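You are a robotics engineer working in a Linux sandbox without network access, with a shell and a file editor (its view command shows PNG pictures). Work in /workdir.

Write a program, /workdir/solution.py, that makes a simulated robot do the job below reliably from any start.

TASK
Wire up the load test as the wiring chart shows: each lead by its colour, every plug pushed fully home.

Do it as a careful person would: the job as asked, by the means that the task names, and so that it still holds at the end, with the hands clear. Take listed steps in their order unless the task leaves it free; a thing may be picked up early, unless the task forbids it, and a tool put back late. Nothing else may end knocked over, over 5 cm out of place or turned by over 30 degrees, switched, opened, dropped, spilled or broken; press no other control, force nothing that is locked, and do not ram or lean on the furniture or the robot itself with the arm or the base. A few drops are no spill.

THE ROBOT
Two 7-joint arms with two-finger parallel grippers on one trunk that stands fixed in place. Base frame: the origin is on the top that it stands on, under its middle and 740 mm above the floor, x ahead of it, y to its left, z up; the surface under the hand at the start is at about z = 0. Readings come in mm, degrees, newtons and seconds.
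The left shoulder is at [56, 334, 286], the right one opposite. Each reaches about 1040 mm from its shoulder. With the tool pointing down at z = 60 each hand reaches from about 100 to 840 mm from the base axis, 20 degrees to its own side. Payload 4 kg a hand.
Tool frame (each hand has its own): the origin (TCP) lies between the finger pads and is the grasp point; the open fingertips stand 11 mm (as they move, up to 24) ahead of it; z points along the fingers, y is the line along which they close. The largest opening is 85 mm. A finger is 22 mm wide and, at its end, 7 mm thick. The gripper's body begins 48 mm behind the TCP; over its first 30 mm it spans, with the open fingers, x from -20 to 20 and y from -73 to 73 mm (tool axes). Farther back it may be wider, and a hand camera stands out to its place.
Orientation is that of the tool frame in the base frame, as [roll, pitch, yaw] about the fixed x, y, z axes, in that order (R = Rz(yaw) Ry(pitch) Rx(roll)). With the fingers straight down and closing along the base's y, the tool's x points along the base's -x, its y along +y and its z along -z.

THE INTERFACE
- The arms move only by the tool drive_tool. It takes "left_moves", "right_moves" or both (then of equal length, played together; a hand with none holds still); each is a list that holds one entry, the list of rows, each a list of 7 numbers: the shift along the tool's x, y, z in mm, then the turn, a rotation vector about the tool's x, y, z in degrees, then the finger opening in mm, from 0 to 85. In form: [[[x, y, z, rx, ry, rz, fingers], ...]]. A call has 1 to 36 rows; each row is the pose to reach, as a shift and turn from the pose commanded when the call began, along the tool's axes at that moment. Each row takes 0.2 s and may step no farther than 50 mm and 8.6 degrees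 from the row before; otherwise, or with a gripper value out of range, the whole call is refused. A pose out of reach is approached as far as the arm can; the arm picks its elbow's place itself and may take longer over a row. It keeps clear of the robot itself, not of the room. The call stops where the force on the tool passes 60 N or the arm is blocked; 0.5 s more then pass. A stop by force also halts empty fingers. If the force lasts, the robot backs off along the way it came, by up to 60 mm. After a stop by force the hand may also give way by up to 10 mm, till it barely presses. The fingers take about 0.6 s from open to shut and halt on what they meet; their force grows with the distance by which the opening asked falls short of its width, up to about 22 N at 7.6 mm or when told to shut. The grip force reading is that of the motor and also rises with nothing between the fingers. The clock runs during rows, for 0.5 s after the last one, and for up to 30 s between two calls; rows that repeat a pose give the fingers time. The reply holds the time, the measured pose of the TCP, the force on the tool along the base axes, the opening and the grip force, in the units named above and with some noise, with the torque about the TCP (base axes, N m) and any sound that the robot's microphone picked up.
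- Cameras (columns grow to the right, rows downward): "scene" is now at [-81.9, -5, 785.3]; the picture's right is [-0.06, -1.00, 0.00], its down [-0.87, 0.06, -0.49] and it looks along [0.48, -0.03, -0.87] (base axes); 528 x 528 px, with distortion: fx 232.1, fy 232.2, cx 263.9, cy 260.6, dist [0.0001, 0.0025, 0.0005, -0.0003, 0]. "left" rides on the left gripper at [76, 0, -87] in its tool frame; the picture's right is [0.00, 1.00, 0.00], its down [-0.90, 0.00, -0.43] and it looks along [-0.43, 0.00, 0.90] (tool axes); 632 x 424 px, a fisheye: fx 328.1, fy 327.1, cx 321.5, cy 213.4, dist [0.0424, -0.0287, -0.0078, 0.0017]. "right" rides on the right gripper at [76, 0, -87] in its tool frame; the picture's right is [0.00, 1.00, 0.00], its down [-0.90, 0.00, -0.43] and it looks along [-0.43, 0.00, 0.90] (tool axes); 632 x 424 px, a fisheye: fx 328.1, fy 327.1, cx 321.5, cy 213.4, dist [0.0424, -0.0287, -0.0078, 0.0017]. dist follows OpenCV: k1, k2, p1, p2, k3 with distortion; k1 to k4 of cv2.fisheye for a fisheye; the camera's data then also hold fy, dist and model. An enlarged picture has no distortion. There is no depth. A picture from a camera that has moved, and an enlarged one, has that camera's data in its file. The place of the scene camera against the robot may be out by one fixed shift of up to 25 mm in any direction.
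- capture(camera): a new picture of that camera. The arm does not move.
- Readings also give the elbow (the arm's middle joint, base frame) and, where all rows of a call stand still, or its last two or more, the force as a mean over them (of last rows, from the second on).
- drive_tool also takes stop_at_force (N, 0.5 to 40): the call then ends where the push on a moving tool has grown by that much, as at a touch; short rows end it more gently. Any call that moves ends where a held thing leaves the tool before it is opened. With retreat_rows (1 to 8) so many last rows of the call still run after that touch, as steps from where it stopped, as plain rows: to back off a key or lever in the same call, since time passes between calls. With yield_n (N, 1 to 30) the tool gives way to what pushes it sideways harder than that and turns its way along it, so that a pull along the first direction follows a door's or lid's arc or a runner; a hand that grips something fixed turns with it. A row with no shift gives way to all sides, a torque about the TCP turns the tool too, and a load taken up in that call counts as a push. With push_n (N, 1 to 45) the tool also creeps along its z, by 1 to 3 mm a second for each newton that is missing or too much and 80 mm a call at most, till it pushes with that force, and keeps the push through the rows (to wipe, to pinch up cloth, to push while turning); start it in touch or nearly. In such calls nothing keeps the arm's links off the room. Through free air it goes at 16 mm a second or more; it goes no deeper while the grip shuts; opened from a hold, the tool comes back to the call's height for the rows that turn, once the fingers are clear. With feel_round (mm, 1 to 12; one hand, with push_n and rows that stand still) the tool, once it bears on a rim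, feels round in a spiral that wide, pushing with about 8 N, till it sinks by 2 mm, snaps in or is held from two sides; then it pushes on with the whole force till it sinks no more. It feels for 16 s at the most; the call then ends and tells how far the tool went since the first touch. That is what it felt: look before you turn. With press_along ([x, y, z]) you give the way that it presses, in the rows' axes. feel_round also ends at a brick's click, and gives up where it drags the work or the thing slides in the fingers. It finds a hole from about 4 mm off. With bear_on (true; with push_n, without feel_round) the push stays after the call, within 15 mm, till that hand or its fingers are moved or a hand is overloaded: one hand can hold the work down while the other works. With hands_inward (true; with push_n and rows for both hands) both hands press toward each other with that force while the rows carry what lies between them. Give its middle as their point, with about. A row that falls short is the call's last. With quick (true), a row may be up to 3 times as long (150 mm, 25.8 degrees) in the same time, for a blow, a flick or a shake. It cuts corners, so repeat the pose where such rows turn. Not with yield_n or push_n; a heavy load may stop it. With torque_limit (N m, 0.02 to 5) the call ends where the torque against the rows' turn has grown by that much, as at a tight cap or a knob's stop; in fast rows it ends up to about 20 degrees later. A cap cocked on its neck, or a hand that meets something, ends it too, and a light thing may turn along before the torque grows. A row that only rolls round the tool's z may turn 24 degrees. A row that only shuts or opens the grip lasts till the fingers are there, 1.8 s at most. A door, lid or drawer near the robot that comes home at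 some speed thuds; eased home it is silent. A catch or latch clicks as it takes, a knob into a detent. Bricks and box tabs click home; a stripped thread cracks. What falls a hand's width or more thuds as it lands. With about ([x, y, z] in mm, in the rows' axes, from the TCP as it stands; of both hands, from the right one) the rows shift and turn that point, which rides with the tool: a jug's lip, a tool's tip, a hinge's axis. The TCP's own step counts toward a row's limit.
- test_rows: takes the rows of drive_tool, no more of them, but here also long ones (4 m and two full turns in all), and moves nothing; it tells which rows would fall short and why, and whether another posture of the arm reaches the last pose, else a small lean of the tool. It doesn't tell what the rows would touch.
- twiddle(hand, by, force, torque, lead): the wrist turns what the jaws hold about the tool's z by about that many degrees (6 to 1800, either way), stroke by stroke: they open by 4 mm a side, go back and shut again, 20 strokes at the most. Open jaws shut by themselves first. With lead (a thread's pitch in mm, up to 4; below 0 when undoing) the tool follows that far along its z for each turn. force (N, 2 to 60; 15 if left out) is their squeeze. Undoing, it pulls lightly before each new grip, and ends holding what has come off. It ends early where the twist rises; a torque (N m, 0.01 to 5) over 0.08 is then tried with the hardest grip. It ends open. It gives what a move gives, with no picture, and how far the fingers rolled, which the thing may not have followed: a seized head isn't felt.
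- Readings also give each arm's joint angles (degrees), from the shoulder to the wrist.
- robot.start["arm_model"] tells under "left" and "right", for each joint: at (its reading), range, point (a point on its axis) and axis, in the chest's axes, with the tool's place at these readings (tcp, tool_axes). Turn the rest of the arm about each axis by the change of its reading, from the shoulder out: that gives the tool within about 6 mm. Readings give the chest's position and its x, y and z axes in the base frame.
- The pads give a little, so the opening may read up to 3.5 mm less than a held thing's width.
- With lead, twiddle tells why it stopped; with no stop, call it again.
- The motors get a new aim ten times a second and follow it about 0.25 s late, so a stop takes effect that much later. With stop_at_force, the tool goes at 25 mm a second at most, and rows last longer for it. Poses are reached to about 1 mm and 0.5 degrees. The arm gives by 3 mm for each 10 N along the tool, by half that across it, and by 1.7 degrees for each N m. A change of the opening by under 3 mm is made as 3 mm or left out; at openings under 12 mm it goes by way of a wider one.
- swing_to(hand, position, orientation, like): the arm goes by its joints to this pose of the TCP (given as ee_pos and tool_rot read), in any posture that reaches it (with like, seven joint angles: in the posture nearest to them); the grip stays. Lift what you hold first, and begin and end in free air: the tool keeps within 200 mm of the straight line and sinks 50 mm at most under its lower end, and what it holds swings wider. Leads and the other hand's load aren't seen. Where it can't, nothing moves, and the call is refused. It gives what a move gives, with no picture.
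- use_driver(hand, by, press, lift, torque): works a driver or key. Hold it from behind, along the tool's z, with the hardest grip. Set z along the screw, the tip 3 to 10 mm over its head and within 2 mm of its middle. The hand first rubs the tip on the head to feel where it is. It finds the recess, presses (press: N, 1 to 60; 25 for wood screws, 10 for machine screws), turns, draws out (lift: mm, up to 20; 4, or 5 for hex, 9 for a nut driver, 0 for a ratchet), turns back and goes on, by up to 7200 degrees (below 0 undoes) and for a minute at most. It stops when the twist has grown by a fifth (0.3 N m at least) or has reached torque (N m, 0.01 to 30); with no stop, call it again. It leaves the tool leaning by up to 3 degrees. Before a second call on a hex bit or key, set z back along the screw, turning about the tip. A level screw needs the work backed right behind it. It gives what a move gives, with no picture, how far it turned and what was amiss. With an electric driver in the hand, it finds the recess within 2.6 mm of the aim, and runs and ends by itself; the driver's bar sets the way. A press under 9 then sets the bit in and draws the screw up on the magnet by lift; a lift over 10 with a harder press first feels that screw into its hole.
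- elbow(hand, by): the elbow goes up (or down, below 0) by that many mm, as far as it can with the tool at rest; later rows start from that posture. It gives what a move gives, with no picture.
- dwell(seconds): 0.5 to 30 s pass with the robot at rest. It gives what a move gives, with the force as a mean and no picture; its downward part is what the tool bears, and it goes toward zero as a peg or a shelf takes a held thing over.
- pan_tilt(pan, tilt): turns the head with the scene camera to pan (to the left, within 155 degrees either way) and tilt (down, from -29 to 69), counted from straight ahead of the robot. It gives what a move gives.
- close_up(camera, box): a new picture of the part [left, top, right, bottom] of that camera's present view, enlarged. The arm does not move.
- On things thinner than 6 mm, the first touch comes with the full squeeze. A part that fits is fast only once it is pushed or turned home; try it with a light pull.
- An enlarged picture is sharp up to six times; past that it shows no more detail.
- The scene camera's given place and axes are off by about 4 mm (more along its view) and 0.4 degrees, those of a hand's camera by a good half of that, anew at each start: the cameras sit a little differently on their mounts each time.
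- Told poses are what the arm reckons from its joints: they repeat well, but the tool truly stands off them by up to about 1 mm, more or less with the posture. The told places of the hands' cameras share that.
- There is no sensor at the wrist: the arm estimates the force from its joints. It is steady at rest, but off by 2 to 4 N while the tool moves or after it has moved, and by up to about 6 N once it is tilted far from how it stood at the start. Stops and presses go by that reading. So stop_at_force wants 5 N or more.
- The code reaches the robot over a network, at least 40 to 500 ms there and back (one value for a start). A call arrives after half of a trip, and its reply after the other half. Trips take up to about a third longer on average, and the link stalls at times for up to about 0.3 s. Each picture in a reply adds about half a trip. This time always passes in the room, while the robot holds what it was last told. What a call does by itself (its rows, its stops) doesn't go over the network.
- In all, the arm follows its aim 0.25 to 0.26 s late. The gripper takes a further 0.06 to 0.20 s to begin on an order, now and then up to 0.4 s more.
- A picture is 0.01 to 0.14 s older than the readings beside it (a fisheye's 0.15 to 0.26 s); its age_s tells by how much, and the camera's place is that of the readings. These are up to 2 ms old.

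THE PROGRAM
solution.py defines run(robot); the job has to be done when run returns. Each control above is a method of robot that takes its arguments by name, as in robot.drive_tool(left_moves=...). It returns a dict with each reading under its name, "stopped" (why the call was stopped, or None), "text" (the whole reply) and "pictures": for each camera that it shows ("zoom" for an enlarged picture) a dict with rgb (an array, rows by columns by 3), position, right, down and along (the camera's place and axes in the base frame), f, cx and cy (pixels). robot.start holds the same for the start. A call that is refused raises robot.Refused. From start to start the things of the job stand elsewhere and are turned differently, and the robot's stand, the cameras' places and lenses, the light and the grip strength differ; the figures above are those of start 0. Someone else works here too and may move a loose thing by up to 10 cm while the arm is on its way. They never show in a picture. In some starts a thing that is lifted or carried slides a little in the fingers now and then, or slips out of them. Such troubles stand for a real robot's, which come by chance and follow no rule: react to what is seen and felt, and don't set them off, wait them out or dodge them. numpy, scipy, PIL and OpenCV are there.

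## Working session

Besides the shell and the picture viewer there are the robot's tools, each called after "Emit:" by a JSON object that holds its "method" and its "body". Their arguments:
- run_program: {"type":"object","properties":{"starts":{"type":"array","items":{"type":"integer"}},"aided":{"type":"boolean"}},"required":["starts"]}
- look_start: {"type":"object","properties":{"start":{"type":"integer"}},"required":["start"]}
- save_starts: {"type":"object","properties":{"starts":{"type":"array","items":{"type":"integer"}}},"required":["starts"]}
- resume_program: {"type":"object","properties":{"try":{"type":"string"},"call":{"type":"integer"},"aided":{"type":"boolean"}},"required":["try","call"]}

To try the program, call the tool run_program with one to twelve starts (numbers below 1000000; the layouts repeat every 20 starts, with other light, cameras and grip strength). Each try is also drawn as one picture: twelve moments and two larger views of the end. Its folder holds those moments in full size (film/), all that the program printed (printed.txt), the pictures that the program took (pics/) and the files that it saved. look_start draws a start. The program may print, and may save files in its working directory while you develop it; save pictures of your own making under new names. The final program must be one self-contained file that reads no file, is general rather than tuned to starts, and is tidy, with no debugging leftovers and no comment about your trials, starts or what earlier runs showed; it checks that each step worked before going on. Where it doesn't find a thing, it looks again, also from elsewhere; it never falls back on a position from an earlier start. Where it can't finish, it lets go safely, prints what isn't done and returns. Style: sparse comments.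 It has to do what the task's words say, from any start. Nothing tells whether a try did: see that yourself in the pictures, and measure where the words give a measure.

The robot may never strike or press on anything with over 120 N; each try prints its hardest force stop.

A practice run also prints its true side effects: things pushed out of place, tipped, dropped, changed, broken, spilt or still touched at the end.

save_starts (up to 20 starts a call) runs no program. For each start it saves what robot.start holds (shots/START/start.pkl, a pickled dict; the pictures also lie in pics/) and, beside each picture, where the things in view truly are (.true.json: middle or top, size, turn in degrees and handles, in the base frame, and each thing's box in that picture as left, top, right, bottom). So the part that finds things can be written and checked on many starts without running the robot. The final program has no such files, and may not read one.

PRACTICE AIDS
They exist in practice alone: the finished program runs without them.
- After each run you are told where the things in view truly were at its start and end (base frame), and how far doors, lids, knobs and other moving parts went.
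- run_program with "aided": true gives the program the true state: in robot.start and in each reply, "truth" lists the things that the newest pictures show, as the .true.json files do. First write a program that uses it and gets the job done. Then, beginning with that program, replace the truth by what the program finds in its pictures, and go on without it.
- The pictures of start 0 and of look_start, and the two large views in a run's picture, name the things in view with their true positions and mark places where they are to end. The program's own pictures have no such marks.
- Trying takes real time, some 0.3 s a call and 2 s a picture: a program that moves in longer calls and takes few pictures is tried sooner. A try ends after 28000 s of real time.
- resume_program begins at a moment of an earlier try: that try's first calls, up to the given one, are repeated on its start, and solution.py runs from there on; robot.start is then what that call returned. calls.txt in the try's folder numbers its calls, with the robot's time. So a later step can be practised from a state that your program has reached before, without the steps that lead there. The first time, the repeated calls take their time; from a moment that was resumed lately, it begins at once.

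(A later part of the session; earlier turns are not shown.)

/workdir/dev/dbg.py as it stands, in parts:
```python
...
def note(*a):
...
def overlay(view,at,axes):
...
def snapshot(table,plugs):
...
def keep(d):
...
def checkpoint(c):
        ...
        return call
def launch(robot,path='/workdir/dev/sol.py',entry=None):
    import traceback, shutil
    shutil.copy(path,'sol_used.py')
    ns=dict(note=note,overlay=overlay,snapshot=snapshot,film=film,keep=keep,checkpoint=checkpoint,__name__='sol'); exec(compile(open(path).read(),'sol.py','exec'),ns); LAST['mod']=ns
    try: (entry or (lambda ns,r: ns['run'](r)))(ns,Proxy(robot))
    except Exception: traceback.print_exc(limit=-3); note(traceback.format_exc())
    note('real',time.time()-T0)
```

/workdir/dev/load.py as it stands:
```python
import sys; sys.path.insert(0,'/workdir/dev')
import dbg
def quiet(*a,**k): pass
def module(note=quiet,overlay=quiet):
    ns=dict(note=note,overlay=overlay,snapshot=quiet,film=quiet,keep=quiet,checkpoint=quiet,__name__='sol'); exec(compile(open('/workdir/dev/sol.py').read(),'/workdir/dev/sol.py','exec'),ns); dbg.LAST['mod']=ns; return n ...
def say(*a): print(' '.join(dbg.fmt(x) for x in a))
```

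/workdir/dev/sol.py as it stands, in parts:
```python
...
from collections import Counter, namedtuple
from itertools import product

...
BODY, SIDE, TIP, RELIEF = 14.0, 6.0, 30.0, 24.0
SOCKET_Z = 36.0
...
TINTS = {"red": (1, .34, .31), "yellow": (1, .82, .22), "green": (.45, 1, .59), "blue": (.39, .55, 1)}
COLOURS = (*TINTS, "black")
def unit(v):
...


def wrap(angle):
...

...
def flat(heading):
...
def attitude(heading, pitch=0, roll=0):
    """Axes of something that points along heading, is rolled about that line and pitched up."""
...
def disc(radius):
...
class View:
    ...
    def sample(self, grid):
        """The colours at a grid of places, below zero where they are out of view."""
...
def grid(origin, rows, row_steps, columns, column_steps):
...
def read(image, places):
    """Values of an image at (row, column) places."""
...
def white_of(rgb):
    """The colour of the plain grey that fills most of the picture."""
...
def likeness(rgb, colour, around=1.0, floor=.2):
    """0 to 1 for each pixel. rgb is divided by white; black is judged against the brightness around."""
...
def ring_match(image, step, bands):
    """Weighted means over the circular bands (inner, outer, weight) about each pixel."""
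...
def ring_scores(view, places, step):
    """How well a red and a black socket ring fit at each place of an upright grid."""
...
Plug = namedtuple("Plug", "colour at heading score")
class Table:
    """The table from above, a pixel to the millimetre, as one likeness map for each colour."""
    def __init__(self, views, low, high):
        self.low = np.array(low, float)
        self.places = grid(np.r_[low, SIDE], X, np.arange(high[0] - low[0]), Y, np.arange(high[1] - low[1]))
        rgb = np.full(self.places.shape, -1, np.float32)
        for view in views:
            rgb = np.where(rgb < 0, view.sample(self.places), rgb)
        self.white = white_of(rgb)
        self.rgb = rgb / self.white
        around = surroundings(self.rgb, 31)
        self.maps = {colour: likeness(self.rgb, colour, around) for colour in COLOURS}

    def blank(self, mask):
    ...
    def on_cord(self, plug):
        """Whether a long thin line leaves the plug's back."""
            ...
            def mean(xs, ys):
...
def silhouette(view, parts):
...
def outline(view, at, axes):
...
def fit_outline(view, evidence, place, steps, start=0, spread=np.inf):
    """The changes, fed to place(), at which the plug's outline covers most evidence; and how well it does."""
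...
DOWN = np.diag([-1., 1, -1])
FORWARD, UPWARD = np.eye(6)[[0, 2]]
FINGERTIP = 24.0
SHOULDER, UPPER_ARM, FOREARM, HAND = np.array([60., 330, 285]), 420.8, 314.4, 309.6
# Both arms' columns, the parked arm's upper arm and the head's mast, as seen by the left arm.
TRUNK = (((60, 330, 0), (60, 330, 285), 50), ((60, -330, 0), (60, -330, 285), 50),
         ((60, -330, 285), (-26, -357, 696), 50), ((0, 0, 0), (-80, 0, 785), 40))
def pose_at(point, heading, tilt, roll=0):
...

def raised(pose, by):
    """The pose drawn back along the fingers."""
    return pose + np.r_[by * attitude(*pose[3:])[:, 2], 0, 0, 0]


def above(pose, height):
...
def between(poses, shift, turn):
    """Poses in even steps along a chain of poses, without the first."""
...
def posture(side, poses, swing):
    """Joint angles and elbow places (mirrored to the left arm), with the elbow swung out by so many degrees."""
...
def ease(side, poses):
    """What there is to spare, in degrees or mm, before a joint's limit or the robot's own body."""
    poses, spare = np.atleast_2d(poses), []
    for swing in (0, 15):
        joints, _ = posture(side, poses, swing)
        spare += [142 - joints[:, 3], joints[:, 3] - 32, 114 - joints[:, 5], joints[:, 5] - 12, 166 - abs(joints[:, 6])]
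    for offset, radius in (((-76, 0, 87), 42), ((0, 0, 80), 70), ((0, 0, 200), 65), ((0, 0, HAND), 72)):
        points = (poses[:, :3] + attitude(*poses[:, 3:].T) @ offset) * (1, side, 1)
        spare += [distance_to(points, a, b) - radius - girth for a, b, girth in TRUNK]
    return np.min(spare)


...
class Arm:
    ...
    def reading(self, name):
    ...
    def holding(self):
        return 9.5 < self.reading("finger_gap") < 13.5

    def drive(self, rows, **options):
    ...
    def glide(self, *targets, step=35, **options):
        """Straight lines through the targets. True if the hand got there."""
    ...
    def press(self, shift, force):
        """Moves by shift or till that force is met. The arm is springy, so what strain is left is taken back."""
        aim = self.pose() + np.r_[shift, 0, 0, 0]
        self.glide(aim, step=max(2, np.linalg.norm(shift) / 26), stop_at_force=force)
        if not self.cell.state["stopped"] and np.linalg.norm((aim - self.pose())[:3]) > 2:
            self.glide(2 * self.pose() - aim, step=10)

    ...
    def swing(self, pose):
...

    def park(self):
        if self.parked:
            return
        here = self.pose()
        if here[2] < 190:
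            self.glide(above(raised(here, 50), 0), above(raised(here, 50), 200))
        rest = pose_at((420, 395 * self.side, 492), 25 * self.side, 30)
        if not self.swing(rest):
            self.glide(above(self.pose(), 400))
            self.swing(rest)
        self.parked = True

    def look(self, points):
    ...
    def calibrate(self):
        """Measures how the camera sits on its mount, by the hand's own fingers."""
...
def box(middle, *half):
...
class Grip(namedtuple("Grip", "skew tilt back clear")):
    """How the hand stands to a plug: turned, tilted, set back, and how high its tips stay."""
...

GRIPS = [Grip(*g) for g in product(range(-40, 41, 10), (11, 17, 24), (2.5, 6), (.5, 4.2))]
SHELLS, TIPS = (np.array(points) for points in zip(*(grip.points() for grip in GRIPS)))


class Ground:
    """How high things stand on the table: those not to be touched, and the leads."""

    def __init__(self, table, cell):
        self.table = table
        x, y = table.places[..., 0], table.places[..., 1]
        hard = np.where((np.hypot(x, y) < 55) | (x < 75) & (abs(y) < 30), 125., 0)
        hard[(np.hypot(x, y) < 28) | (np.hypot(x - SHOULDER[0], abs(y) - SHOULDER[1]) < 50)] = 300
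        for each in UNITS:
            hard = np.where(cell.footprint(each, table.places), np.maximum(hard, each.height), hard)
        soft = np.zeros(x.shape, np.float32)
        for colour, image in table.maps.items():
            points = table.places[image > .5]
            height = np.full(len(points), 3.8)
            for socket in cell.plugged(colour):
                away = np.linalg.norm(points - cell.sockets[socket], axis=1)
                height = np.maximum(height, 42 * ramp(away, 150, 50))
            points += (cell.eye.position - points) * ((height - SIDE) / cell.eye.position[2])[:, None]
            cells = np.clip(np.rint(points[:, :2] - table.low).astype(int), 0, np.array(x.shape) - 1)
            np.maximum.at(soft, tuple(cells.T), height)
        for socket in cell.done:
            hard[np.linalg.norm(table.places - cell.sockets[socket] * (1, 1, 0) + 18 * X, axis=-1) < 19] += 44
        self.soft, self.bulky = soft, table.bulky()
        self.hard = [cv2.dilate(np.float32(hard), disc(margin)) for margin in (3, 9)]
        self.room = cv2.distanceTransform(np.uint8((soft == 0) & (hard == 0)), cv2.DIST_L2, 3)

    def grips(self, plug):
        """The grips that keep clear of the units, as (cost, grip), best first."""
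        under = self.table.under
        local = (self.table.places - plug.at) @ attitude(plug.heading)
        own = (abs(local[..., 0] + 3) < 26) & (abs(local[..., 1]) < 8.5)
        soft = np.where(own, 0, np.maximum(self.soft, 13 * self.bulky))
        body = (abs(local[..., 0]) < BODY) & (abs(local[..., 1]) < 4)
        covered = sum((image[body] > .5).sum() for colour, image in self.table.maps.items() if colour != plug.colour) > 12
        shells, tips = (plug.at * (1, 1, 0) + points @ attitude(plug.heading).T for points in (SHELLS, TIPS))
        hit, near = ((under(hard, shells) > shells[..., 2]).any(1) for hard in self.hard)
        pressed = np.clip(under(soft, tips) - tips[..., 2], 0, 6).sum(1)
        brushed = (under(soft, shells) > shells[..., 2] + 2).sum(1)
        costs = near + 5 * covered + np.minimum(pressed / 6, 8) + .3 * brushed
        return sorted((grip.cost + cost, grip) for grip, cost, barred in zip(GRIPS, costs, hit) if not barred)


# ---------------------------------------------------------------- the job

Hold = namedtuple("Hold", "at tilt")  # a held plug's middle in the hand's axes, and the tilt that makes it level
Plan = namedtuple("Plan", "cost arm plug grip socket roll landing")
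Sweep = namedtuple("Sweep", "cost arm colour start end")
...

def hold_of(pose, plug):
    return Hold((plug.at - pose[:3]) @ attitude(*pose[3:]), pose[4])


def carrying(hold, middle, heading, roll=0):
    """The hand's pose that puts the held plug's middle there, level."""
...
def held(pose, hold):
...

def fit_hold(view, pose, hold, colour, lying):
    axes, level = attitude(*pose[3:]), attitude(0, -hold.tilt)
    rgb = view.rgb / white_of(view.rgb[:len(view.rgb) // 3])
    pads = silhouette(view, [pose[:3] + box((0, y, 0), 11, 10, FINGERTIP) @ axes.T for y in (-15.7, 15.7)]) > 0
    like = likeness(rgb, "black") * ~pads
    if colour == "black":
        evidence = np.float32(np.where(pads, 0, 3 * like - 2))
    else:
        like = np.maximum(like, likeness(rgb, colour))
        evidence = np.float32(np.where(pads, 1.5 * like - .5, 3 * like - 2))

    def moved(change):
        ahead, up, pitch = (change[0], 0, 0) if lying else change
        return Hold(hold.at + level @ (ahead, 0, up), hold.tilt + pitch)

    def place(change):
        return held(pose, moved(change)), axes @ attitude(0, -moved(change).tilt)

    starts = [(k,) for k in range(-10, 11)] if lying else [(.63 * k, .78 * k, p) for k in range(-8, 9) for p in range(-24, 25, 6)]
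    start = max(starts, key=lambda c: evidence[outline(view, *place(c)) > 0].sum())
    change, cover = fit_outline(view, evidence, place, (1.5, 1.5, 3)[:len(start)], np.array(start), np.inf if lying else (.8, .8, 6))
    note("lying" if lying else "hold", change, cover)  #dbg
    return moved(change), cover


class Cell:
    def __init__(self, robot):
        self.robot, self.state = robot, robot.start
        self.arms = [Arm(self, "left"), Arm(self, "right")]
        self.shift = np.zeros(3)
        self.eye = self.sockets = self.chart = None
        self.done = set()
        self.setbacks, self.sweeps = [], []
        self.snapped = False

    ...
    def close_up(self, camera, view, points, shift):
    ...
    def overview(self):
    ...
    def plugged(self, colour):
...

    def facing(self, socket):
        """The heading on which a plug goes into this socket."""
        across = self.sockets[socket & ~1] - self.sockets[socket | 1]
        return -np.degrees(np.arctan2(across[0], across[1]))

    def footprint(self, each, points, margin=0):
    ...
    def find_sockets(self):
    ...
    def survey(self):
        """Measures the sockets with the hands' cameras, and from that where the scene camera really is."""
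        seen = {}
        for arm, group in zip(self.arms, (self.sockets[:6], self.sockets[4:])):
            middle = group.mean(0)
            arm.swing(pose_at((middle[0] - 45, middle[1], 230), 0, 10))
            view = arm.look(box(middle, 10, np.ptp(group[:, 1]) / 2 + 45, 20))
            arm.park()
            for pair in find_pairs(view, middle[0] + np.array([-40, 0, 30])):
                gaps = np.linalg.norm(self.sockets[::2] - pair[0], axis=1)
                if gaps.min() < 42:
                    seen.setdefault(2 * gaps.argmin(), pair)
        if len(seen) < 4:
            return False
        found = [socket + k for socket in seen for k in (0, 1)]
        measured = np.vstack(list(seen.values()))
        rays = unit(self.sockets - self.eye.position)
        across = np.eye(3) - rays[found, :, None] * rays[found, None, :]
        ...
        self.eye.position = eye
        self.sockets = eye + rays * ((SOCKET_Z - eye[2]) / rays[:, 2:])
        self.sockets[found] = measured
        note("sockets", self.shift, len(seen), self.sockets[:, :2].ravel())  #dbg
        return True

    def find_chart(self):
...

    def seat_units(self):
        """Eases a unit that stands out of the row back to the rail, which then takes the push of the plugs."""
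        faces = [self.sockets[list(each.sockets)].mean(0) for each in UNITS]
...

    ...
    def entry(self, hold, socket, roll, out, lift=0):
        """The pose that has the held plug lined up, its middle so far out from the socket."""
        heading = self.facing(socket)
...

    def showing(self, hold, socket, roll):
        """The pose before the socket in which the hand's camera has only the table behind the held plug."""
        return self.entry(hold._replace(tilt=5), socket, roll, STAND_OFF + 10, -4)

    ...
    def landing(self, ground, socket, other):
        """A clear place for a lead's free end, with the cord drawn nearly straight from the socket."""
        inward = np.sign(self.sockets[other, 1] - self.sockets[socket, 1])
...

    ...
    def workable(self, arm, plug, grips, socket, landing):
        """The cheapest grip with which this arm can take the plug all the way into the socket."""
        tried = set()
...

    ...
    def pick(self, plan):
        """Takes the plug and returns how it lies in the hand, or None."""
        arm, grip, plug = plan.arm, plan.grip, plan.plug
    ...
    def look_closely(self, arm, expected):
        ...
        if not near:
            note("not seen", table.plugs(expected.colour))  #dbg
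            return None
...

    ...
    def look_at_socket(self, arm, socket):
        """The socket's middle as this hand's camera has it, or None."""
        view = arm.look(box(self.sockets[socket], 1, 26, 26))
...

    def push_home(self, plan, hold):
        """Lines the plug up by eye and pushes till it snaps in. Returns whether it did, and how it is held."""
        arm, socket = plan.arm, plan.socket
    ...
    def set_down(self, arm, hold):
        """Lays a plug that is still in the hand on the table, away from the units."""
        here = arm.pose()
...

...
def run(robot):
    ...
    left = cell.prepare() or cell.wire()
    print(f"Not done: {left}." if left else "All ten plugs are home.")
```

```bash
cd /workdir; cp dev/sol.py dev/sol_v2.py; python - <<'E'
s=open('dev/sol.py').read()
def rep(a,b,n=1):
    global s
    assert s.count(a)==n,(a,s.count(a))
    s=s.replace(a,b)
def cut(a,b,new):
    global s
    i=s.index(a); j=s.index(b,i) if b else len(s)
    s=s[:i]+new+s[j:]

rep("from itertools import product","from functools import partial\nfrom itertools import product")
rep("FORWARD, UPWARD = np.eye(6)[[0, 2]]\n","")
rep('''def raised(pose, by):
    """The pose drawn back along the fingers."""
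    return pose + np.r_[by * attitude(*pose[3:])[:, 2], 0, 0, 0]
''','''def moved(pose, shift):
    return pose + np.r_[shift, 0, 0, 0]


def raised(pose, by):
    """The pose drawn back along the fingers."""
    return moved(pose, by * attitude(*pose[3:])[:, 2])
''')
rep('''SHOULDER, UPPER_ARM, FOREARM, HAND = np.array([60., 330, 285]), 420.8, 314.4, 309.6
''','''SHOULDER, UPPER_ARM, FOREARM, HAND = np.array([60., 330, 285]), 420.8, 314.4, 309.6
ELBOW_OUT = 460  # a wall may stand beside the bench
''')
rep('''        joints, _ = posture(side, poses, swing)
        spare += [142 - joints[:, 3], joints[:, 3] - 32, 114 - joints[:, 5], joints[:, 5] - 12, 166 - abs(joints[:, 6])]
''','''        joints, elbow = posture(side, poses, swing)
        spare += [142 - joints[:, 3], joints[:, 3] - 32, 114 - joints[:, 5], joints[:, 5] - 12,
                  166 - abs(joints[:, 6]), ELBOW_OUT - elbow[:, 1]]
''')
rep("aim = self.pose() + np.r_[shift, 0, 0, 0]","aim = moved(self.pose(), shift)")
rep('''    def park(self):
''','''    def let_go(self):
        self.fingers(24)
        self.park()

    def park(self):
''')
rep("self.glide(above(raised(here, 50), 0), above(raised(here, 50), 200))","self.glide(raised(here, 50), above(raised(here, 50), 200))")
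rep('''        self.white = white_of(rgb)
''','''        self.views, self.white = views, white_of(rgb)
''')

cut("GRIPS = [Grip","class Ground:",'''GRIPS = [Grip(*g) for g in product(range(-40, 41, 10), (11, 17, 24), (2.5, 6), (.5, 4.2))]
SHELLS, TIPS = (np.array(points) for points in zip(*(grip.points() for grip in GRIPS)))
PINCH = Grip(0, 0, 0, 0)  # for a cord


''')
rep('''        self.table = table
        x, y''','''        self.table, self.fixed = table, {cell.chart[socket] for socket in cell.done}
        x, y''')
cut("    def grips(self, plug):","# ---------------------------------------------------------------- the job",'''    def hindrance(self, plug, shells, tips):
        """For each way of setting the hand about this plug, how much else it would meet."""
        under = self.table.under
        local = (self.table.places - plug.at) @ attitude(plug.heading)
        own = (abs(local[..., 0] + 3) < 26) & (abs(local[..., 1]) < 8.5)
        soft = np.where(own, 0, np.maximum(self.soft, 13 * self.bulky))
        shells, tips = (plug.at * (1, 1, 0) + points @ attitude(plug.heading).T for points in (shells, tips))
        hit, near = ((under(hard, shells) > shells[..., 2]).any(-1) for hard in self.hard)
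        pressed = np.clip(under(soft, tips) - tips[..., 2], 0, 6).sum(-1)
        brushed = (under(soft, shells) > shells[..., 2] + 2).sum(-1)
        covered = self.crossed(plug, COLOURS, -BODY)
        return np.where(hit, np.inf, near + 6 * covered + np.minimum(pressed / 6, 8) + .3 * brushed)

    def grips(self, plug):
        """The grips that keep clear of the units, as (cost, grip)."""
        return [(grip.cost + cost, grip) for grip, cost in zip(GRIPS, self.hindrance(plug, SHELLS, TIPS)) if cost < 99]

    def crossed(self, plug, colours, back):
        """Whether another cord runs over the plug, from its front to so far back."""
        strip = grid(plug.at, flat(plug.heading), np.arange(back, BODY), flat(plug.heading + 90), np.arange(-3, 4))
        others = [self.table.maps[colour] for colour in colours if colour != plug.colour]
        return sum((self.table.under(image, strip) > .5).sum() for image in others) > 11

    def way_out(self, side, plug, grip):
        """How far the held plug can be slid ahead over the table."""
        shell = plug.at * (1, 1, 0) + np.vstack([grip.points()[0], box((15, 0, 8), 15, 6, 0)]) @ attitude(plug.heading).T
        for run in range(10, SLIDE + 1, 10):
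            shift = run * flat(plug.heading) + SKIM * Z
            if ((self.table.under(self.hard[0], shell + shift) > shell[:, 2] + SKIM).any()
                    or ease(side, moved(grip.pose(plug), shift)) < 0):
                return run - 10
        return SLIDE

    def cord(self, colour):
        """Places where this lead's cord lies flat and straight, and its heading at each."""
        image = self.table.maps[colour]
        _, labels, stats, _ = cv2.connectedComponentsWithStats(cv2.dilate(np.uint8(image > .4), disc(5)))
        long = np.hypot(stats[:, 2], stats[:, 3])[labels] > 130
        near_bulk = cv2.dilate(np.uint8(self.bulky), disc(12)) > 0
        points = self.table.places[(image > .6) & long & (self.soft < 5) & ~near_bulk][::7]
        headings = np.arange(0, 180, 10.)
        lines = points[:, None, None] + np.multiply.outer(np.arange(-16, 17, 2), flat(headings))
        along = self.table.under(image, lines).mean(1)
        straight = along.max(1) > .7
        return points[straight], headings[along.argmax(1)][straight]


''')
cut("Plan = namedtuple(","def hold_of(",'''Plan = namedtuple("Plan", "cost arm plug grip socket roll slide landing")
Step = namedtuple("Step", "cost do")
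STAND_OFF, HANG, SLIDE, SKIM = 55, 520, 90, 5
RIM = 12.5  # a plug that stops this far short of home stands on the socket's rim
PATIENCE = 30


''')
cut("def fit_hold(","class Cell:",'''def lying_hold(view, pose, hold, colour):
    """Where a gripped plug lies, by its front edge; None if there is none, or another cord is caught with it."""
    level = attitude(0, -hold.tilt)
    along, across, up = (attitude(*pose[3:]) @ level).T
    front = held(pose, hold) + (BODY - .4) * along + (SIDE - .4) * up
    ahead, white = np.arange(-20, 20, .25), white_of(view.rgb[:len(view.rgb) // 3])
    rgb = np.maximum(view.sample(grid(front, along, ahead, across, np.r_[-4.5:-2.4:.5, 2.5:4.6:.5])), 0) / white
    own, log = likeness(rgb, colour, 1.3, .1).mean(1), np.log(rgb + .04)

    def edge(k):
        contrast = np.linalg.norm(log[k + 1:k + 6].mean(0) - log[k - 5:k].mean(0), axis=-1).mean()
        return min(contrast, 1) * own[k - 24:k].mean() * (1 - .7 * own[k:k + 8].mean()) + .05 * contrast

    best = max(range(24, len(ahead) - 8), key=edge)
    top = view.sample(grid(front + ahead[best] * along, along, np.arange(-28, -2, .5), across, np.arange(-6, 6, .5)))
    foreign = np.max([likeness(top / white, other) for other in TINTS if other != colour], 0).mean()
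    note("lying", ahead[best], foreign, edge(best))  #dbg
    return hold._replace(at=hold.at + ahead[best] * level[:, 0]) if edge(best) > .25 and foreign < .08 else None


def carried_hold(view, pose, hold, colour):
    """Where a carried plug sits and how it is pitched, by its outline against the table; or None."""
    axes, level = attitude(*pose[3:]), attitude(0, -hold.tilt)
    rgb = view.rgb / white_of(view.rgb[:len(view.rgb) // 3])
    pads = silhouette(view, [pose[:3] + box((0, y, 0), 11, 10, FINGERTIP) @ axes.T for y in (-15.7, 15.7)]) > 0
    like = likeness(rgb, "black") * ~pads
    if colour == "black":
        evidence = np.float32(np.where(pads, 0, 3 * like - 2))
    else:
        like = np.maximum(like, likeness(rgb, colour))
        evidence = np.float32(np.where(pads, 1.5 * like - .5, 3 * like - 2))

    def changed(change):
        return Hold(hold.at + level @ (change[0], 0, change[1]), hold.tilt + change[2])

    def place(change):
        return held(pose, changed(change)), axes @ attitude(0, -changed(change).tilt)

    starts = [np.array([.63 * k, .78 * k, pitch]) for k in range(-8, 9) for pitch in range(-24, 25, 6)]
    start = max(starts, key=lambda change: evidence[outline(view, *place(change)) > 0].sum())
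    change, cover = fit_outline(view, evidence, place, (1.5, 1.5, 3), start, (.8, .8, 6))
    note("hold", change, cover)  #dbg
    return changed(change) if cover > .3 else None


''')
rep('''        self.eye = self.sockets = self.chart = None
        self.done = set()
        self.setbacks, self.sweeps = [], []
''','''        self.eye = self.sockets = self.surveyed = self.row = self.tops = self.chart = None
        self.done = set()
        self.setbacks, self.tries = [], Counter()
''')
rep('''    def facing(self, socket):''','''    def unfinished(self):
        return sorted({colour for socket, colour in enumerate(self.chart) if socket not in self.done})

    def facing(self, socket):''')
rep('''        self.sockets[found] = measured
''','''        self.sockets[found] = measured
        self.surveyed, self.row = self.sockets.copy(), np.percentile(self.sockets[:, 0], 80)
''')
cut("    def seat_units(self):",None,open('/dev/stdin').read() if False else "@@REST@@")
open('dev/head.txt','w').write(s.replace("@@REST@@",""))
E
cat > dev/tail.txt <<'E'
    def top_views(self):
        """For each unit a point on its top, and a function that gives the view from above about that point."""
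        def top(origin, width, turn=0., margin=0):
            rows, columns = (np.arange(-half - margin, half + margin) for half in (48, width // 2 - 3))
            return cv2.blur(view.sample(grid(origin, flat(turn), rows, flat(turn + 90), columns)), (3, 3))

        view = self.close_up("scene", self.eye, box(self.surveyed.mean(0) + (45, 0, 60), 60, 380, 0), self.shift)
        origins = [self.surveyed[list(each.sockets)].mean(0) + (45, 0, each.height - SOCKET_Z) for each in UNITS]
        return [(origin, partial(top, origin, each.width)) for origin, each in zip(origins, UNITS)]

    def follow_units(self):
        """Finds each unit again by the look of its top, and moves its sockets along."""
        views, margin = self.top_views(), 100
        self.tops = self.tops or [top() for _, top in views]
        for each, known, (origin, top) in zip(UNITS, self.tops, views):
            matches = []
            for turn in sorted(np.arange(-25., 26), key=abs):
                scores = cv2.matchTemplate(top(turn, margin), known, cv2.TM_CCOEFF_NORMED)
                _, score, _, (column, row) = cv2.minMaxLoc(scores)
                matches.append((score, turn, row - margin, column - margin))
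                if score > .99 or abs(turn) > 2 + abs(max(matches)[1]) and max(matches)[0] > .9:
                    break
            score, turn, *shift = max(matches)
            if turn or any(shift) or score < .9: note("unit", each.name, score, turn, shift)  #dbg
            if score > .6:
                local = self.surveyed[list(each.sockets)] - origin + (*shift, 0)
                self.sockets[list(each.sockets)] = origin + local @ attitude(turn).T

    def stands_in(self, views, white, socket):
        """Whether a plug of the right colour is seen in this socket."""
        heading = self.facing(socket)
        body = grid(self.sockets[socket] + SIDE * Z, flat(heading), np.arange(-25, -7), flat(heading + 90), np.arange(-5, 6))
        like = likeness(np.max([view.sample(body) for view in views], 0) / white, self.chart[socket]).mean()
        if (like > .3) != (socket in self.done) or .3 < like < .6: note("check", socket, like)  #dbg
        return like > .45

    def inspect(self, socket):
        """The same, seen from close by."""
        middle = self.sockets[socket]
        arm = self.arms[int(middle[1] < 0)]
        arm.swing(pose_at(middle + (-45, 0, 170), 0, 10))
        view = arm.look(box(middle - 40 * X, 50, 50, 0))
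        arm.park()
        return self.stands_in([view], white_of(view.rgb[:len(view.rgb) // 2]), socket)

    def table_in(self, views, low, high):
        table = Table(views, low, high)
        table.blank(np.any([self.footprint(each, table.places, 3) for each in UNITS], 0))
        return table

    def loose_plugs(self, table):
        plugs = []
        for colour in self.unfinished():
            ends = [table.views[0].slide(self.sockets[socket] - BODY * X, Z, SIDE) for socket in self.plugged(colour)]
            loose = [plug for plug in table.plugs(colour)[:6]
                     if all(np.linalg.norm(plug.at - end) > 22 for end in ends) and table.on_cord(plug)]
            plugs += loose[:2 - len(ends)]
        note("plugs", [(p.colour[:3], p.at[:2], p.heading, p.score) for p in plugs])  #dbg
        snapshot(table, plugs)  #dbg
        return plugs

    def search(self, known):
        """Plugs that the hands' cameras see from above and the head's camera doesn't."""
        note("search")  #dbg
        plugs = list(known)
        for arm in self.arms:
            for middle in ((215, 100 * arm.side), (215, 330 * arm.side)):
                if arm.swing(pose_at((250, middle[1], 290), 0, 0)):
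                    view = arm.look(box(np.r_[middle, 0], 165, 165, 0))
                    for plug in self.loose_plugs(self.table_in([view], np.subtract(middle, 175), np.add(middle, 175))):
                        if all(np.linalg.norm(plug.at - other.at) > 20 for other in plugs):
                            plugs.append(plug)
            arm.park()
        return plugs

    # ---- planning

    def entry(self, hold, socket, roll, out, lift=0):
        """The pose that has the held plug lined up, its middle so far out from the socket."""
        heading = self.facing(socket)
        return carrying(hold, self.sockets[socket] - out * flat(heading) + lift * Z, heading, roll)

    def showing(self, hold, socket, roll):
        """The pose before the socket in which the hand's camera has only the table behind the held plug."""
        return self.entry(hold._replace(tilt=5), socket, roll, STAND_OFF + 10, -4)

    def roll_for(self, arm, hold, socket):
        """How far the hand has to lean sideways to serve this socket; None if it can't."""
        for roll in (0, 10, -10, 20, -20, 28, -28):
            poses = [self.entry(hold, socket, roll, out) for out in (BODY - 10, STAND_OFF)]
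            if ease(arm.side, poses + [self.showing(hold, socket, roll)]) > 3:
                return roll
        return None

    def route(self, plan, grasp, hold):
        """The way up from a grasp, and on to the socket. A plug with a cord across its tail is first slid out from
        under it. With a landing place, the whole lead is lifted clear of the others and its free end set down there."""
        def lean(y):
            return plan.arm.side * np.clip(plan.arm.side * y / 6.5 - 8, -20, 25)

        up = [moved(grasp, SKIM * Z + run * flat(plan.plug.heading)) for run in (0, plan.slide)] if plan.slide else []
        up.append(above(raised([grasp, *up][-1], 45), 90))
        ready = self.showing(hold, plan.socket, plan.roll)
        on = [above(moved(ready, -10 * X), 125), ready]
        if plan.landing is None:
            return up, on
        y = plan.landing[1]
        down = carrying(hold, plan.landing + (75, 0, 400), 0, lean(y) if plan.arm.side * y > 50 else 0)
        return up + [pose_at((260, y / 2, HANG), 0, 26, lean(y / 2))], [down, above((down + ready) / 2, 310)] + on

    def landing(self, ground, socket):
        """A clear place for a lead's free end, with the cord drawn nearly straight from the socket."""
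        other = next(s for s, colour in enumerate(self.chart) if colour == self.chart[socket] and s != socket)
        inward = np.sign(self.sockets[other, 1] - self.sockets[socket, 1])
        angle, reach = np.array(list(product(range(-50, 71, 4), range(300, 391, 10)))).T
        places = self.sockets[socket] * (1, 1, 0) + reach[:, None] * flat(180. - inward * angle)
        merit = np.minimum(ground.table.under(ground.room, places), 60) - .15 * abs(reach - 370) - .3 * abs(angle - 35)
        merit[(places[:, 0] < 65) | (abs(places[:, 1]) > 260)] -= 200
        return places[merit.argmax()], merit.max()

    def workable(self, ground, arm, plug, grips, socket, landing):
        """The cheapest grip with which this arm can take the plug all the way into the socket."""
        tried, trapped = set(), ground.crossed(plug, ground.fixed, -50)
        for cost, grip in grips:
            if grip[:2] in tried:
                continue
            tried.add(grip[:2])
            grasp = grip.pose(plug)
            hold = hold_of(grasp, plug)
            if ease(arm.side, [grasp, above(raised(grasp, 70), 190)]) < 0:
                continue
            roll = self.roll_for(arm, hold, socket)
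            if roll is None:
                continue
            for grasp[3] in (wrap(grasp[3]), wrap(grasp[3]) + 360 * arm.side):
                plug = plug._replace(heading=grasp[3] - grip.skew)
                slide = ground.way_out(arm.side, plug, grip) if trapped else 0
                extra = abs(roll) / 30 + max(abs(grasp[3]) - 170, 0) / 100 + trapped * (1 + (SLIDE - slide) / 15)
                plan = Plan(cost + extra, arm, plug, grip, socket, roll, slide, landing)
                up, on = self.route(plan, grasp, hold)
                if ease(arm.side, between([grasp, *up, *on], 60, 15)) > 0:
                    return plan
        return None

    def steps_for(self, ground, colour, plugs):
        """Ways to get on with one lead. One that is begun goes first, then those near the units, while they are free."""
        begun, steps, easiest = bool(self.plugged(colour)), [], np.inf
        sockets = [socket for socket, each in enumerate(self.chart) if each == colour and socket not in self.done]
        for plug in plugs:
            failed = [grip for other, grip in self.setbacks
                      if other.colour == colour and np.linalg.norm(other.at - plug.at) < 25]
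            grips = sorted((cost + sum(2.5 if abs(grip.skew - f.skew) < 15 else 1.5 for f in failed), grip)
                           for cost, grip in ground.grips(plug))
            for arm, socket in product(self.arms, sockets):
                landing, merit = (None, 0) if begun else self.landing(ground, socket)
                plan = self.workable(ground, arm, plug, grips, socket, landing)
                if plan:
                    easiest = min(easiest, plan.cost)
                    urge = -8 if begun else (self.row - plug.at[0]) / 45 - merit / 40
                    steps.append(Step(plan.cost + urge, partial(self.connect, plan)))
        if easiest > 3:
            for cost, do in filter(None, (self.sweep_for(ground, colour, plugs), self.haul_for(ground, colour, plugs))):
                steps.append(Step(cost + 2 * self.tries[colour] - 8 * begun, do))
        return steps

    def sweep_for(self, ground, colour, plugs):
        """A stroke of the fingertips over the table that draws a plug away from the units by its cord."""
        points, headings = ground.cord(colour)
        points = points[(abs(headings - 90) < 45) & (abs(self.row - points[:, 0] - 62) < 38)]
        away = [np.linalg.norm(points - plug.at, axis=1) for plug in plugs if plug.at[0] > self.row - 80]
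        if not away:
            return None
        merit = -abs(np.min(away, axis=0) - 42 - 15 * self.tries[colour]) - .1 * points[:, 0]
        for point in points[np.argsort(-merit)][:100:2]:
            corner = Hold(np.array([-11, 0, -FINGERTIP]), 30)
            start = carrying(corner, np.array([min(point[0] + 10, self.row - 21.5), point[1], 0]), 0)
            end = moved(start, -85 * X)
            path = between([above(start, 190), start, end, above(end, 190)], 20, 10)
            arm = max(self.arms, key=lambda arm: ease(arm.side, path))
            fingers = path[:, None, :3] + box((0, 0, 5), 0, 24, FINGERTIP + 5) @ attitude(*start[3:]).T
            if ease(arm.side, path) > 0 and (ground.table.under(ground.hard[0], fingers) <= fingers[..., 2] + 1).all():
                return Step(-2, partial(self.sweep, arm, colour, start, end))
        return None

    def haul_for(self, ground, colour, plugs):
        """A way to lift a lead by a free stretch of its cord, and lay the plug next to that stretch in the open."""
        points, headings = ground.cord(colour)
        anchor = self.sockets[self.plugged(colour)]
        if plugs:
            ends = np.array([min((plug.at for plug in plugs), key=lambda at: np.linalg.norm(at - p)) for p in points])
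        else:
            ends = points + 130 * unit(points - (anchor[0] if len(anchor) else (self.row - 150, 0, SIDE)))
        options = []
        for point, heading, end in list(zip(points, headings, ends))[::len(points) // 40 + 1]:
            spot = Plug(colour, point, heading + 180 * ((end - point) @ flat(heading) < 0), 0)
            length = np.linalg.norm(end - point)
            cost = ground.hindrance(spot, *PINCH.points()) + abs(length - 48) / 50
            cost += sum(2 for other, _ in self.setbacks if np.linalg.norm(other.at - point) < 20)
            if not plugs and len(anchor):
                cost += (300 - np.linalg.norm(point - anchor[0])) / 50
            options.append((float(cost), length, spot))
        places = grid(self.row * X, X, np.arange(-200, -119, 10.), Y, np.arange(-220, 221, 10.)).reshape(-1, 3)
        merit = np.minimum(ground.table.under(ground.room, places), 50) - abs(places[:, 1]) / 20
        for at in anchor:
            merit -= np.maximum(np.linalg.norm(places - at, axis=1) - 190, 0)
        for cost, length, spot in sorted(options, key=lambda option: option[0])[:10]:
            place = places[(merit - np.linalg.norm(places - spot.at, axis=1) / 30).argmax()]
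            for heading, flip, arm in product((0, 45, -45, 90, -90), (0, 180, -180), self.arms):
                grasp = PINCH.pose(spot._replace(heading=wrap(spot.heading) + flip))
                lay = pose_at(place - 40 * flat(heading) + 38 * Z, heading + flip, 0)
                way = [raised(grasp, 25), above(grasp, 70), above(lay, min(length + 70, 200)), lay]
                if cost < 9 and ease(arm.side, between([above(grasp, 190), grasp, *way, above(lay, 200)], 60, 15)) > 0:
                    return Step(cost + 4, partial(self.haul, arm, spot, grasp, way))
        return None

    def next_step(self):
        """Checks the bench as it is now and returns what to do next, or None."""
        views = self.overview()
        self.follow_units()
        table = self.table_in(views, (-30, -520), (int(self.row) + 40, 480))
        for socket in range(len(self.chart)):
            seen = self.stands_in(views, table.white, socket)
            if seen != (socket in self.done) and self.tries[socket] < 3:
                if not self.inspect(socket):
                    self.done.discard(socket)
                elif seen:
                    return partial(self.press_again, socket)
        for each in UNITS:
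            askew = self.row - self.sockets[list(each.sockets), 0].min() > 6 or abs(self.facing(each.sockets[0])) > 4
            if askew and self.unfinished() and self.tries[each] < 3:
                return partial(self.seat, each)
        ground, plugs = Ground(table, self), self.loose_plugs(table)
        for looked_again in (False, True):
            steps = [step for colour in self.unfinished()
                     for step in self.steps_for(ground, colour, [plug for plug in plugs if plug.colour == colour])]
            note("steps", [(s.do.func.__name__, s.cost) for s in sorted(steps, key=lambda s: s.cost)[:4]])  #dbg
            best = min(steps, key=lambda step: step.cost, default=Step(0, None)).do
            missing = len(self.chart) - len(self.done) - len(plugs)
            if looked_again or not missing or best and best.func != self.haul:
                return best
            plugs = self.search(plugs)

    # ---- doing

    def pick(self, plan):
        """Takes the plug and returns how it lies in the hand, or None."""
        arm, grip, plug = plan.arm, plan.grip, plan.plug
        lookout = raised(grip.pose(plug), 70)
        arm.opening = grip.opening
        plug = arm.reach(above(lookout, 190)) and arm.glide(lookout) and self.look_closely(arm, plug)
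        if not plug:
            return None
        grasp = grip.pose(plug)
        arm.glide(raised(grasp, 25))
        if not arm.glide(grasp, step=5, stop_at_force=10) and arm.pose()[2] > grasp[2] + 3:
            note("blocked", arm.pose()[2] - grasp[2])  #dbg
            return None
        for _ in range(3):
            arm.fingers(0)
            if abs(grip.skew) > 15 or arm.reading("finger_gap") > 12.4:
                arm.fingers(18, 0)
            note("gripped", arm.pose() - grasp, arm.reading("finger_gap"))  #dbg
            if not 11 < arm.reading("finger_gap") < 12.7:
                return None
            hold = hold_of(arm.pose(), plug)
            hold = self.look_at_hold(arm, hold._replace(at=hold.at * (1, 0, 1)), plug.colour, lying_hold)
            if hold is None:
                return None
            ahead = (held(arm.pose(), hold) - arm.pose()[:3]) @ flat(grasp[3]) - (FINGERTIP - SIDE) * np.tan(np.radians(grip.tilt))
            note("ahead", ahead)  #dbg
            if 0 < ahead < 10:
                return hold
            plug = plug._replace(at=held(arm.pose(), hold))
            arm.fingers(18)
            arm.glide(moved(arm.pose(), (ahead - 3) * flat(grasp[3])))
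        return None

    def look_closely(self, arm, expected):
        view = arm.look(box(expected.at, 45, 45, 0))
        table = Table([view], expected.at[:2] - 55, expected.at[:2] + 55)
        near = [plug for plug in table.plugs(expected.colour)
                if np.linalg.norm(plug.at - expected.at) < 16 and abs(wrap(plug.heading - expected.heading)) < 25]
        if not near:
            note("not seen", table.plugs(expected.colour))  #dbg
            return None
        at, heading = near[0].at, expected.heading + wrap(near[0].heading - expected.heading)
        change, cover = fit_outline(view, likeness(view.rgb / table.white, expected.colour),
                                    lambda c: (at + c * (1, 1, 0), attitude(heading + c[2])), (1.5, 1.5, 4))
        plug = expected._replace(at=at + change * (1, 1, 0), heading=heading + change[2])
        note("closely", plug.at - expected.at, plug.heading - expected.heading, cover)  #dbg
        overlay(view, plug.at, attitude(plug.heading))  #dbg
        return plug if cover > .55 else None

    def look_at_hold(self, arm, hold, colour, measure):
        pose = arm.pose()
        axes = attitude(*pose[3:]) @ attitude(0, -hold.tilt)
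        view = arm.look(held(pose, hold) + box(np.zeros(3), 32, 14, 10) @ axes.T)
        keep(dict(pose=pose, picture=view.picture, position=view.position, hold=tuple(hold), colour=colour, lying=measure is lying_hold))  #dbg
        seen = measure(view, pose, hold, colour)  #dbg
        overlay(view, held(pose, seen or hold), attitude(*pose[3:]) @ attitude(0, -(seen or hold).tilt))  #dbg
        return seen  #dbg
        return measure(view, pose, hold, colour)

    def look_at_socket(self, arm, socket):
        """The socket's middle as this hand's camera has it, or None."""
        view = arm.look(box(self.sockets[socket], 1, 26, 26))
        step = .25
        span = np.arange(-24, 24, step)
        places = grid(self.sockets[socket], Z, span, flat(self.facing(socket) + 90), span)
        metal = np.log(np.maximum(view.sample(places).min(-1), 0) + 10)
        rim = [ring_match(metal, step, [(2.7, 3.2, 1), (*band, -1)]) for band in ((-1, 2.1), (3.9, 5.5))]
        score = np.minimum(*rim) + .5 * ring_scores(view, places, step)[socket % 2]
        score[np.linalg.norm(places - self.sockets[socket], axis=-1) > 13] = -1
        best = np.unravel_index(score.argmax(), score.shape)
        note("ring", socket, places[best] - self.sockets[socket], score[best])  #dbg
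        height = SOCKET_Z + np.clip(places[best][2] - SOCKET_Z, -1.5, 1.5)
        return view.slide(places[best], Z, height) if score[best] > .35 else None

    def push_home(self, plan, hold):
        """Lines the plug up by eye and pushes till it snaps in. Returns whether it did, and how it is held."""
        arm, socket = plan.arm, plan.socket
        heading = self.facing(socket)
        way = flat(heading)

        def short():
            return (hole - held(arm.pose(), hold)) @ way - BODY

        for attempt in range(3):
            if attempt:
                arm.glide(self.showing(hold, socket, plan.roll), step=10)
            seen = arm.holding() and self.look_at_hold(arm, hold, plan.plug.colour, carried_hold)
            if not (seen and 3 < seen.tilt < 36 and -4 < seen.at[0] < 13):
                break
            hold = seen
            arm.glide(self.entry(hold._replace(tilt=17), socket, plan.roll, STAND_OFF, 2), step=10)
            hole = self.look_at_socket(arm, socket)
            if hole is None:
                break
            for out in (TIP + 11, TIP + 8):
                arm.glide(carrying(hold, hole - out * way, heading, plan.roll), step=10)
            self.snapped = felt = False
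            touch = None
            for force in (11, 24, 32, 40):
                arm.press(max(force + 10, 32) * way, force)
                touch = touch or short()
                note("pushed", force, self.snapped, short())  #dbg
                if self.snapped:
                    return True, hold
                if not felt and short() > (RIM if force < 20 else RIM - 3):
                    along = (attitude(*arm.pose()[3:]) @ DOWN).T @ way
                    arm.drive([[0] * 7] * 5, push_n=9, press_along=along.tolist(), feel_round=5 + attempt)
                    felt = True
                    note("felt", short())  #dbg
                if short() > max(RIM, touch - 4) or not arm.holding():
                    break
            if self.snapped:
                return True, hold
            stuck = short()
            arm.glide(moved(arm.pose(), (min(stuck, 16) - 30) * way), step=5)
            if stuck > 9:  # The camera tells least about depth; the touch on the rim makes up for it.
                sight = unit(hold.at - arm.lens_at)
                error = np.clip(stuck - TIP + BODY, -6, 6) / (sight @ attitude(0, -hold.tilt)[:, 0])
                hold = hold._replace(at=hold.at + error * sight)
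        return False, hold

    def set_down(self, arm, hold):
        """Lays a plug that is still in the hand on the table, away from the units."""
        here = arm.pose()
        down = carrying(hold, np.array([self.row - 120, np.clip(here[1], -230, 230), SIDE + 3]), here[3])
        arm.glide(above(here, 60), above(down, max(here[2] - 50, 60)), above(down, 50), step=20)
        arm.glide(down, step=5, stop_at_force=8)

    def connect(self, plan):
        arm, home = plan.arm, False
        note("PLAN", arm.name, plan.plug, plan.grip, plan.socket, plan.roll, plan.landing, "slide", plan.slide, plan.cost)  #dbg
        hold = self.pick(plan)
        if hold:
            up, on = self.route(plan, arm.pose(), hold)
            if arm.glide(*up, step=20, stop_at_force=12) and arm.glide(*on, step=20):
                home, hold = self.push_home(plan, hold)
            else: note("hooked", arm.pose(), self.state["stopped"])  #dbg
            if not home and arm.holding():
                self.set_down(arm, hold)
        if home:
            self.done.add(plan.socket)
        else:
            note("FAILED")  #dbg
            self.setbacks.append((plan.plug, plan.grip))
        arm.let_go()

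    def press_again(self, socket):
        """Pushes home a plug that stands in its socket without having been heard to snap in."""
        note("AGAIN", socket)  #dbg
        self.tries[socket] += 1
        plug = Plug(None, np.zeros(3), 0., 0)
        hold, way = hold_of(Grip(0, 11, 2.5, .5).pose(plug), plug), flat(self.facing(socket))
        for arm in self.arms:
            roll = self.roll_for(arm, hold, socket)
            if roll is not None:
                break
        grasp = self.entry(hold, socket, roll or 0, BODY + 5)
        arm.opening, self.snapped = 24, False
        if (arm.reach(raised(grasp, 150)) and arm.glide(raised(grasp, 30))
                and arm.glide(grasp, step=5, stop_at_force=10)):
            arm.fingers(0)
            for force in (24, 32, 38):
                if arm.holding() and not self.snapped:
                    arm.press((force + 10) * way, force)
            if arm.holding():
                self.done.add(socket)
        arm.let_go()

    def seat(self, each):
        """Eases a unit that stands out of the row back to the rail, which then takes the push of the plugs."""
        note("SEAT", each.name, self.sockets[list(each.sockets), 0], self.facing(each.sockets[0]))  #dbg
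        self.tries[each] += 1
        face = self.sockets[list(each.sockets)].mean(0)
        arm, nose = self.arms[int(face[1] > 0)], Hold(11 * X - FINGERTIP * Z, 30)
        roll = max((0, -15 * arm.side), key=lambda roll: ease(arm.side, carrying(nose, face, 0, roll)))
        start = carrying(nose, np.array([face[0] - 15, face[1], 56]), 0, roll)
        if arm.reach(above(moved(start, -30 * X), 210)):
            arm.fingers(0)
            arm.glide(moved(start, 25 * Z), start, step=20)
            arm.press((self.row - face[0] + 55) * X, 42)
            arm.glide(moved(arm.pose(), (-20, 0, 25)))
        arm.let_go()

    def sweep(self, arm, colour, start, end):
        note("SWEEP", arm.name, colour, start, end[0])  #dbg
        self.tries[colour] += 1
        arm.opening = 8
        if arm.reach(above(start, 190)) and arm.glide(moved(start, 25 * Z)):
            arm.glide(start, step=5, stop_at_force=8)
            arm.glide(end, step=5, stop_at_force=9)
            arm.glide(moved(arm.pose(), (8, 0, 40)))
        arm.let_go()

    def haul(self, arm, spot, grasp, way):
        note("HAUL", arm.name, spot.colour, grasp, way[-1])  #dbg
        self.tries[spot.colour] += 1
        self.setbacks.append((spot._replace(colour=None), PINCH))
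        arm.opening = PINCH.opening
        if arm.reach(above(grasp, 190)) and arm.glide(way[0]):
            arm.glide(grasp, step=5, stop_at_force=8)
            arm.fingers(0)
            note("pinched", arm.pose()[2], arm.reading("finger_gap"))  #dbg
            if .5 < arm.reading("finger_gap") < 6 and not arm.glide(*way, step=20, stop_at_force=12):
                note("hooked", arm.pose(), self.state["stopped"])  #dbg
                arm.glide(np.r_[arm.pose()[:2], way[-1][2], arm.pose()[3:]], step=10, stop_at_force=10)
        arm.let_go()

    def prepare(self):
        for arm in self.arms:
            here = arm.pose()
            arm.glide(np.r_[min(here[0], 420), here[1], 420, here[3:]])
            arm.park()
            arm.calibrate()
        if not self.find_sockets():
            return "the sockets were not found, so nothing is wired"
        return None if self.find_chart() else "the chart could not be read, so nothing is wired"

    def wire(self):
        for turn in range(len(self.chart) + PATIENCE, -1, -1):
            checkpoint(self)  #dbg
            try:
                step = self.next_step()
                if not step or not turn:
                    break
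                step()
            except self.robot.Refused as why:
                print(f"A move was refused: {why}")
                self.withdraw()
        return "; ".join(f"the {self.chart[socket]} lead is not in the {each.name}"
                         for each in UNITS for socket in each.sockets if socket not in self.done)

    def withdraw(self):
        """Lowers what a hand still holds, and takes both hands away."""
        for arm in self.arms:
            with suppress(self.robot.Refused):
                if arm.holding():
                    self.set_down(arm, Hold((SIDE - FINGERTIP) * Z, 11))
                arm.let_go()


def run(robot):
    cell = Cell(robot)
    try:
        left = cell.prepare() or cell.wire()
    except robot.Refused as why:
        cell.withdraw()
        left = f"nothing is wired, as a move was refused ({why})"
    print(f"Not done: {left}." if left else "All ten plugs are home.")
E
cat dev/head.txt dev/tail.txt | sed 's/^from functools import partial/from contextlib import suppress\nfrom functools import partial/' > dev/sol.py; rm dev/head.txt dev/tail.txt; python -m pyflakes dev/sol.py 2>/dev/null | grep -v -e "'note'" | head; cat dev/t5.py
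```

```text
import sys,glob,json,time,pickle; sys.path.insert(0,'dev')
from util import load as L
from load import *
def nt(*a):
    if a[0]=='plans': say(*a)
globals().update({k:v for k,v in module(nt).items() if not k.startswith('__')})
class R: pass
for s in map(int,sys.argv[1:]):
    d=f'runs/005_start{s}'; z=sorted(glob.glob(d+'/pics/*zoom.png'))
    r=R(); r.start=pickle.load(open(f'shots/{s%20}/start.pkl','rb')); c=Cell(r)
    hand=[]
    for p in [p for n in z[:2] for p in find_pairs(View(L(n)),(300,345,390))]:
        if all(np.linalg.norm(p[0]-o[0])>30 for o in hand): hand.append(p)
    c.sockets=np.vstack(sorted(hand,key=lambda p:-p[0,1])); c.chart=('red','black','red','black','yellow','blue','yellow','green','green','blue')
    V=[View(L(n)) for n in z[-3:-1]]
    sc=[p for v in V for p in find_pairs(v,(280,340,400))]; M=[];B=[]
    for p in sc:
        g=np.linalg.norm(c.sockets[::2]-p[0],axis=1); k=2*g.argmin()
        if g.min()<42:
            for j in(0,1): ray=unit(p[j]-V[0].position); A=np.eye(3)-np.outer(ray,ray); M.append(A); B.append(A@c.sockets[k+j])
    eye=np.linalg.lstsq(np.vstack(M),np.hstack(B),rcond=None)[0]
    for v in V: v.position=eye
    c.eye=V[0]; c.overview=lambda:V
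    t=time.time(); tb,P=c.look_round(); t1=time.time(); print('==',s,len(P)); p=c.plan(tb,P); say('  ',p[2:],time.time()-t1)
```

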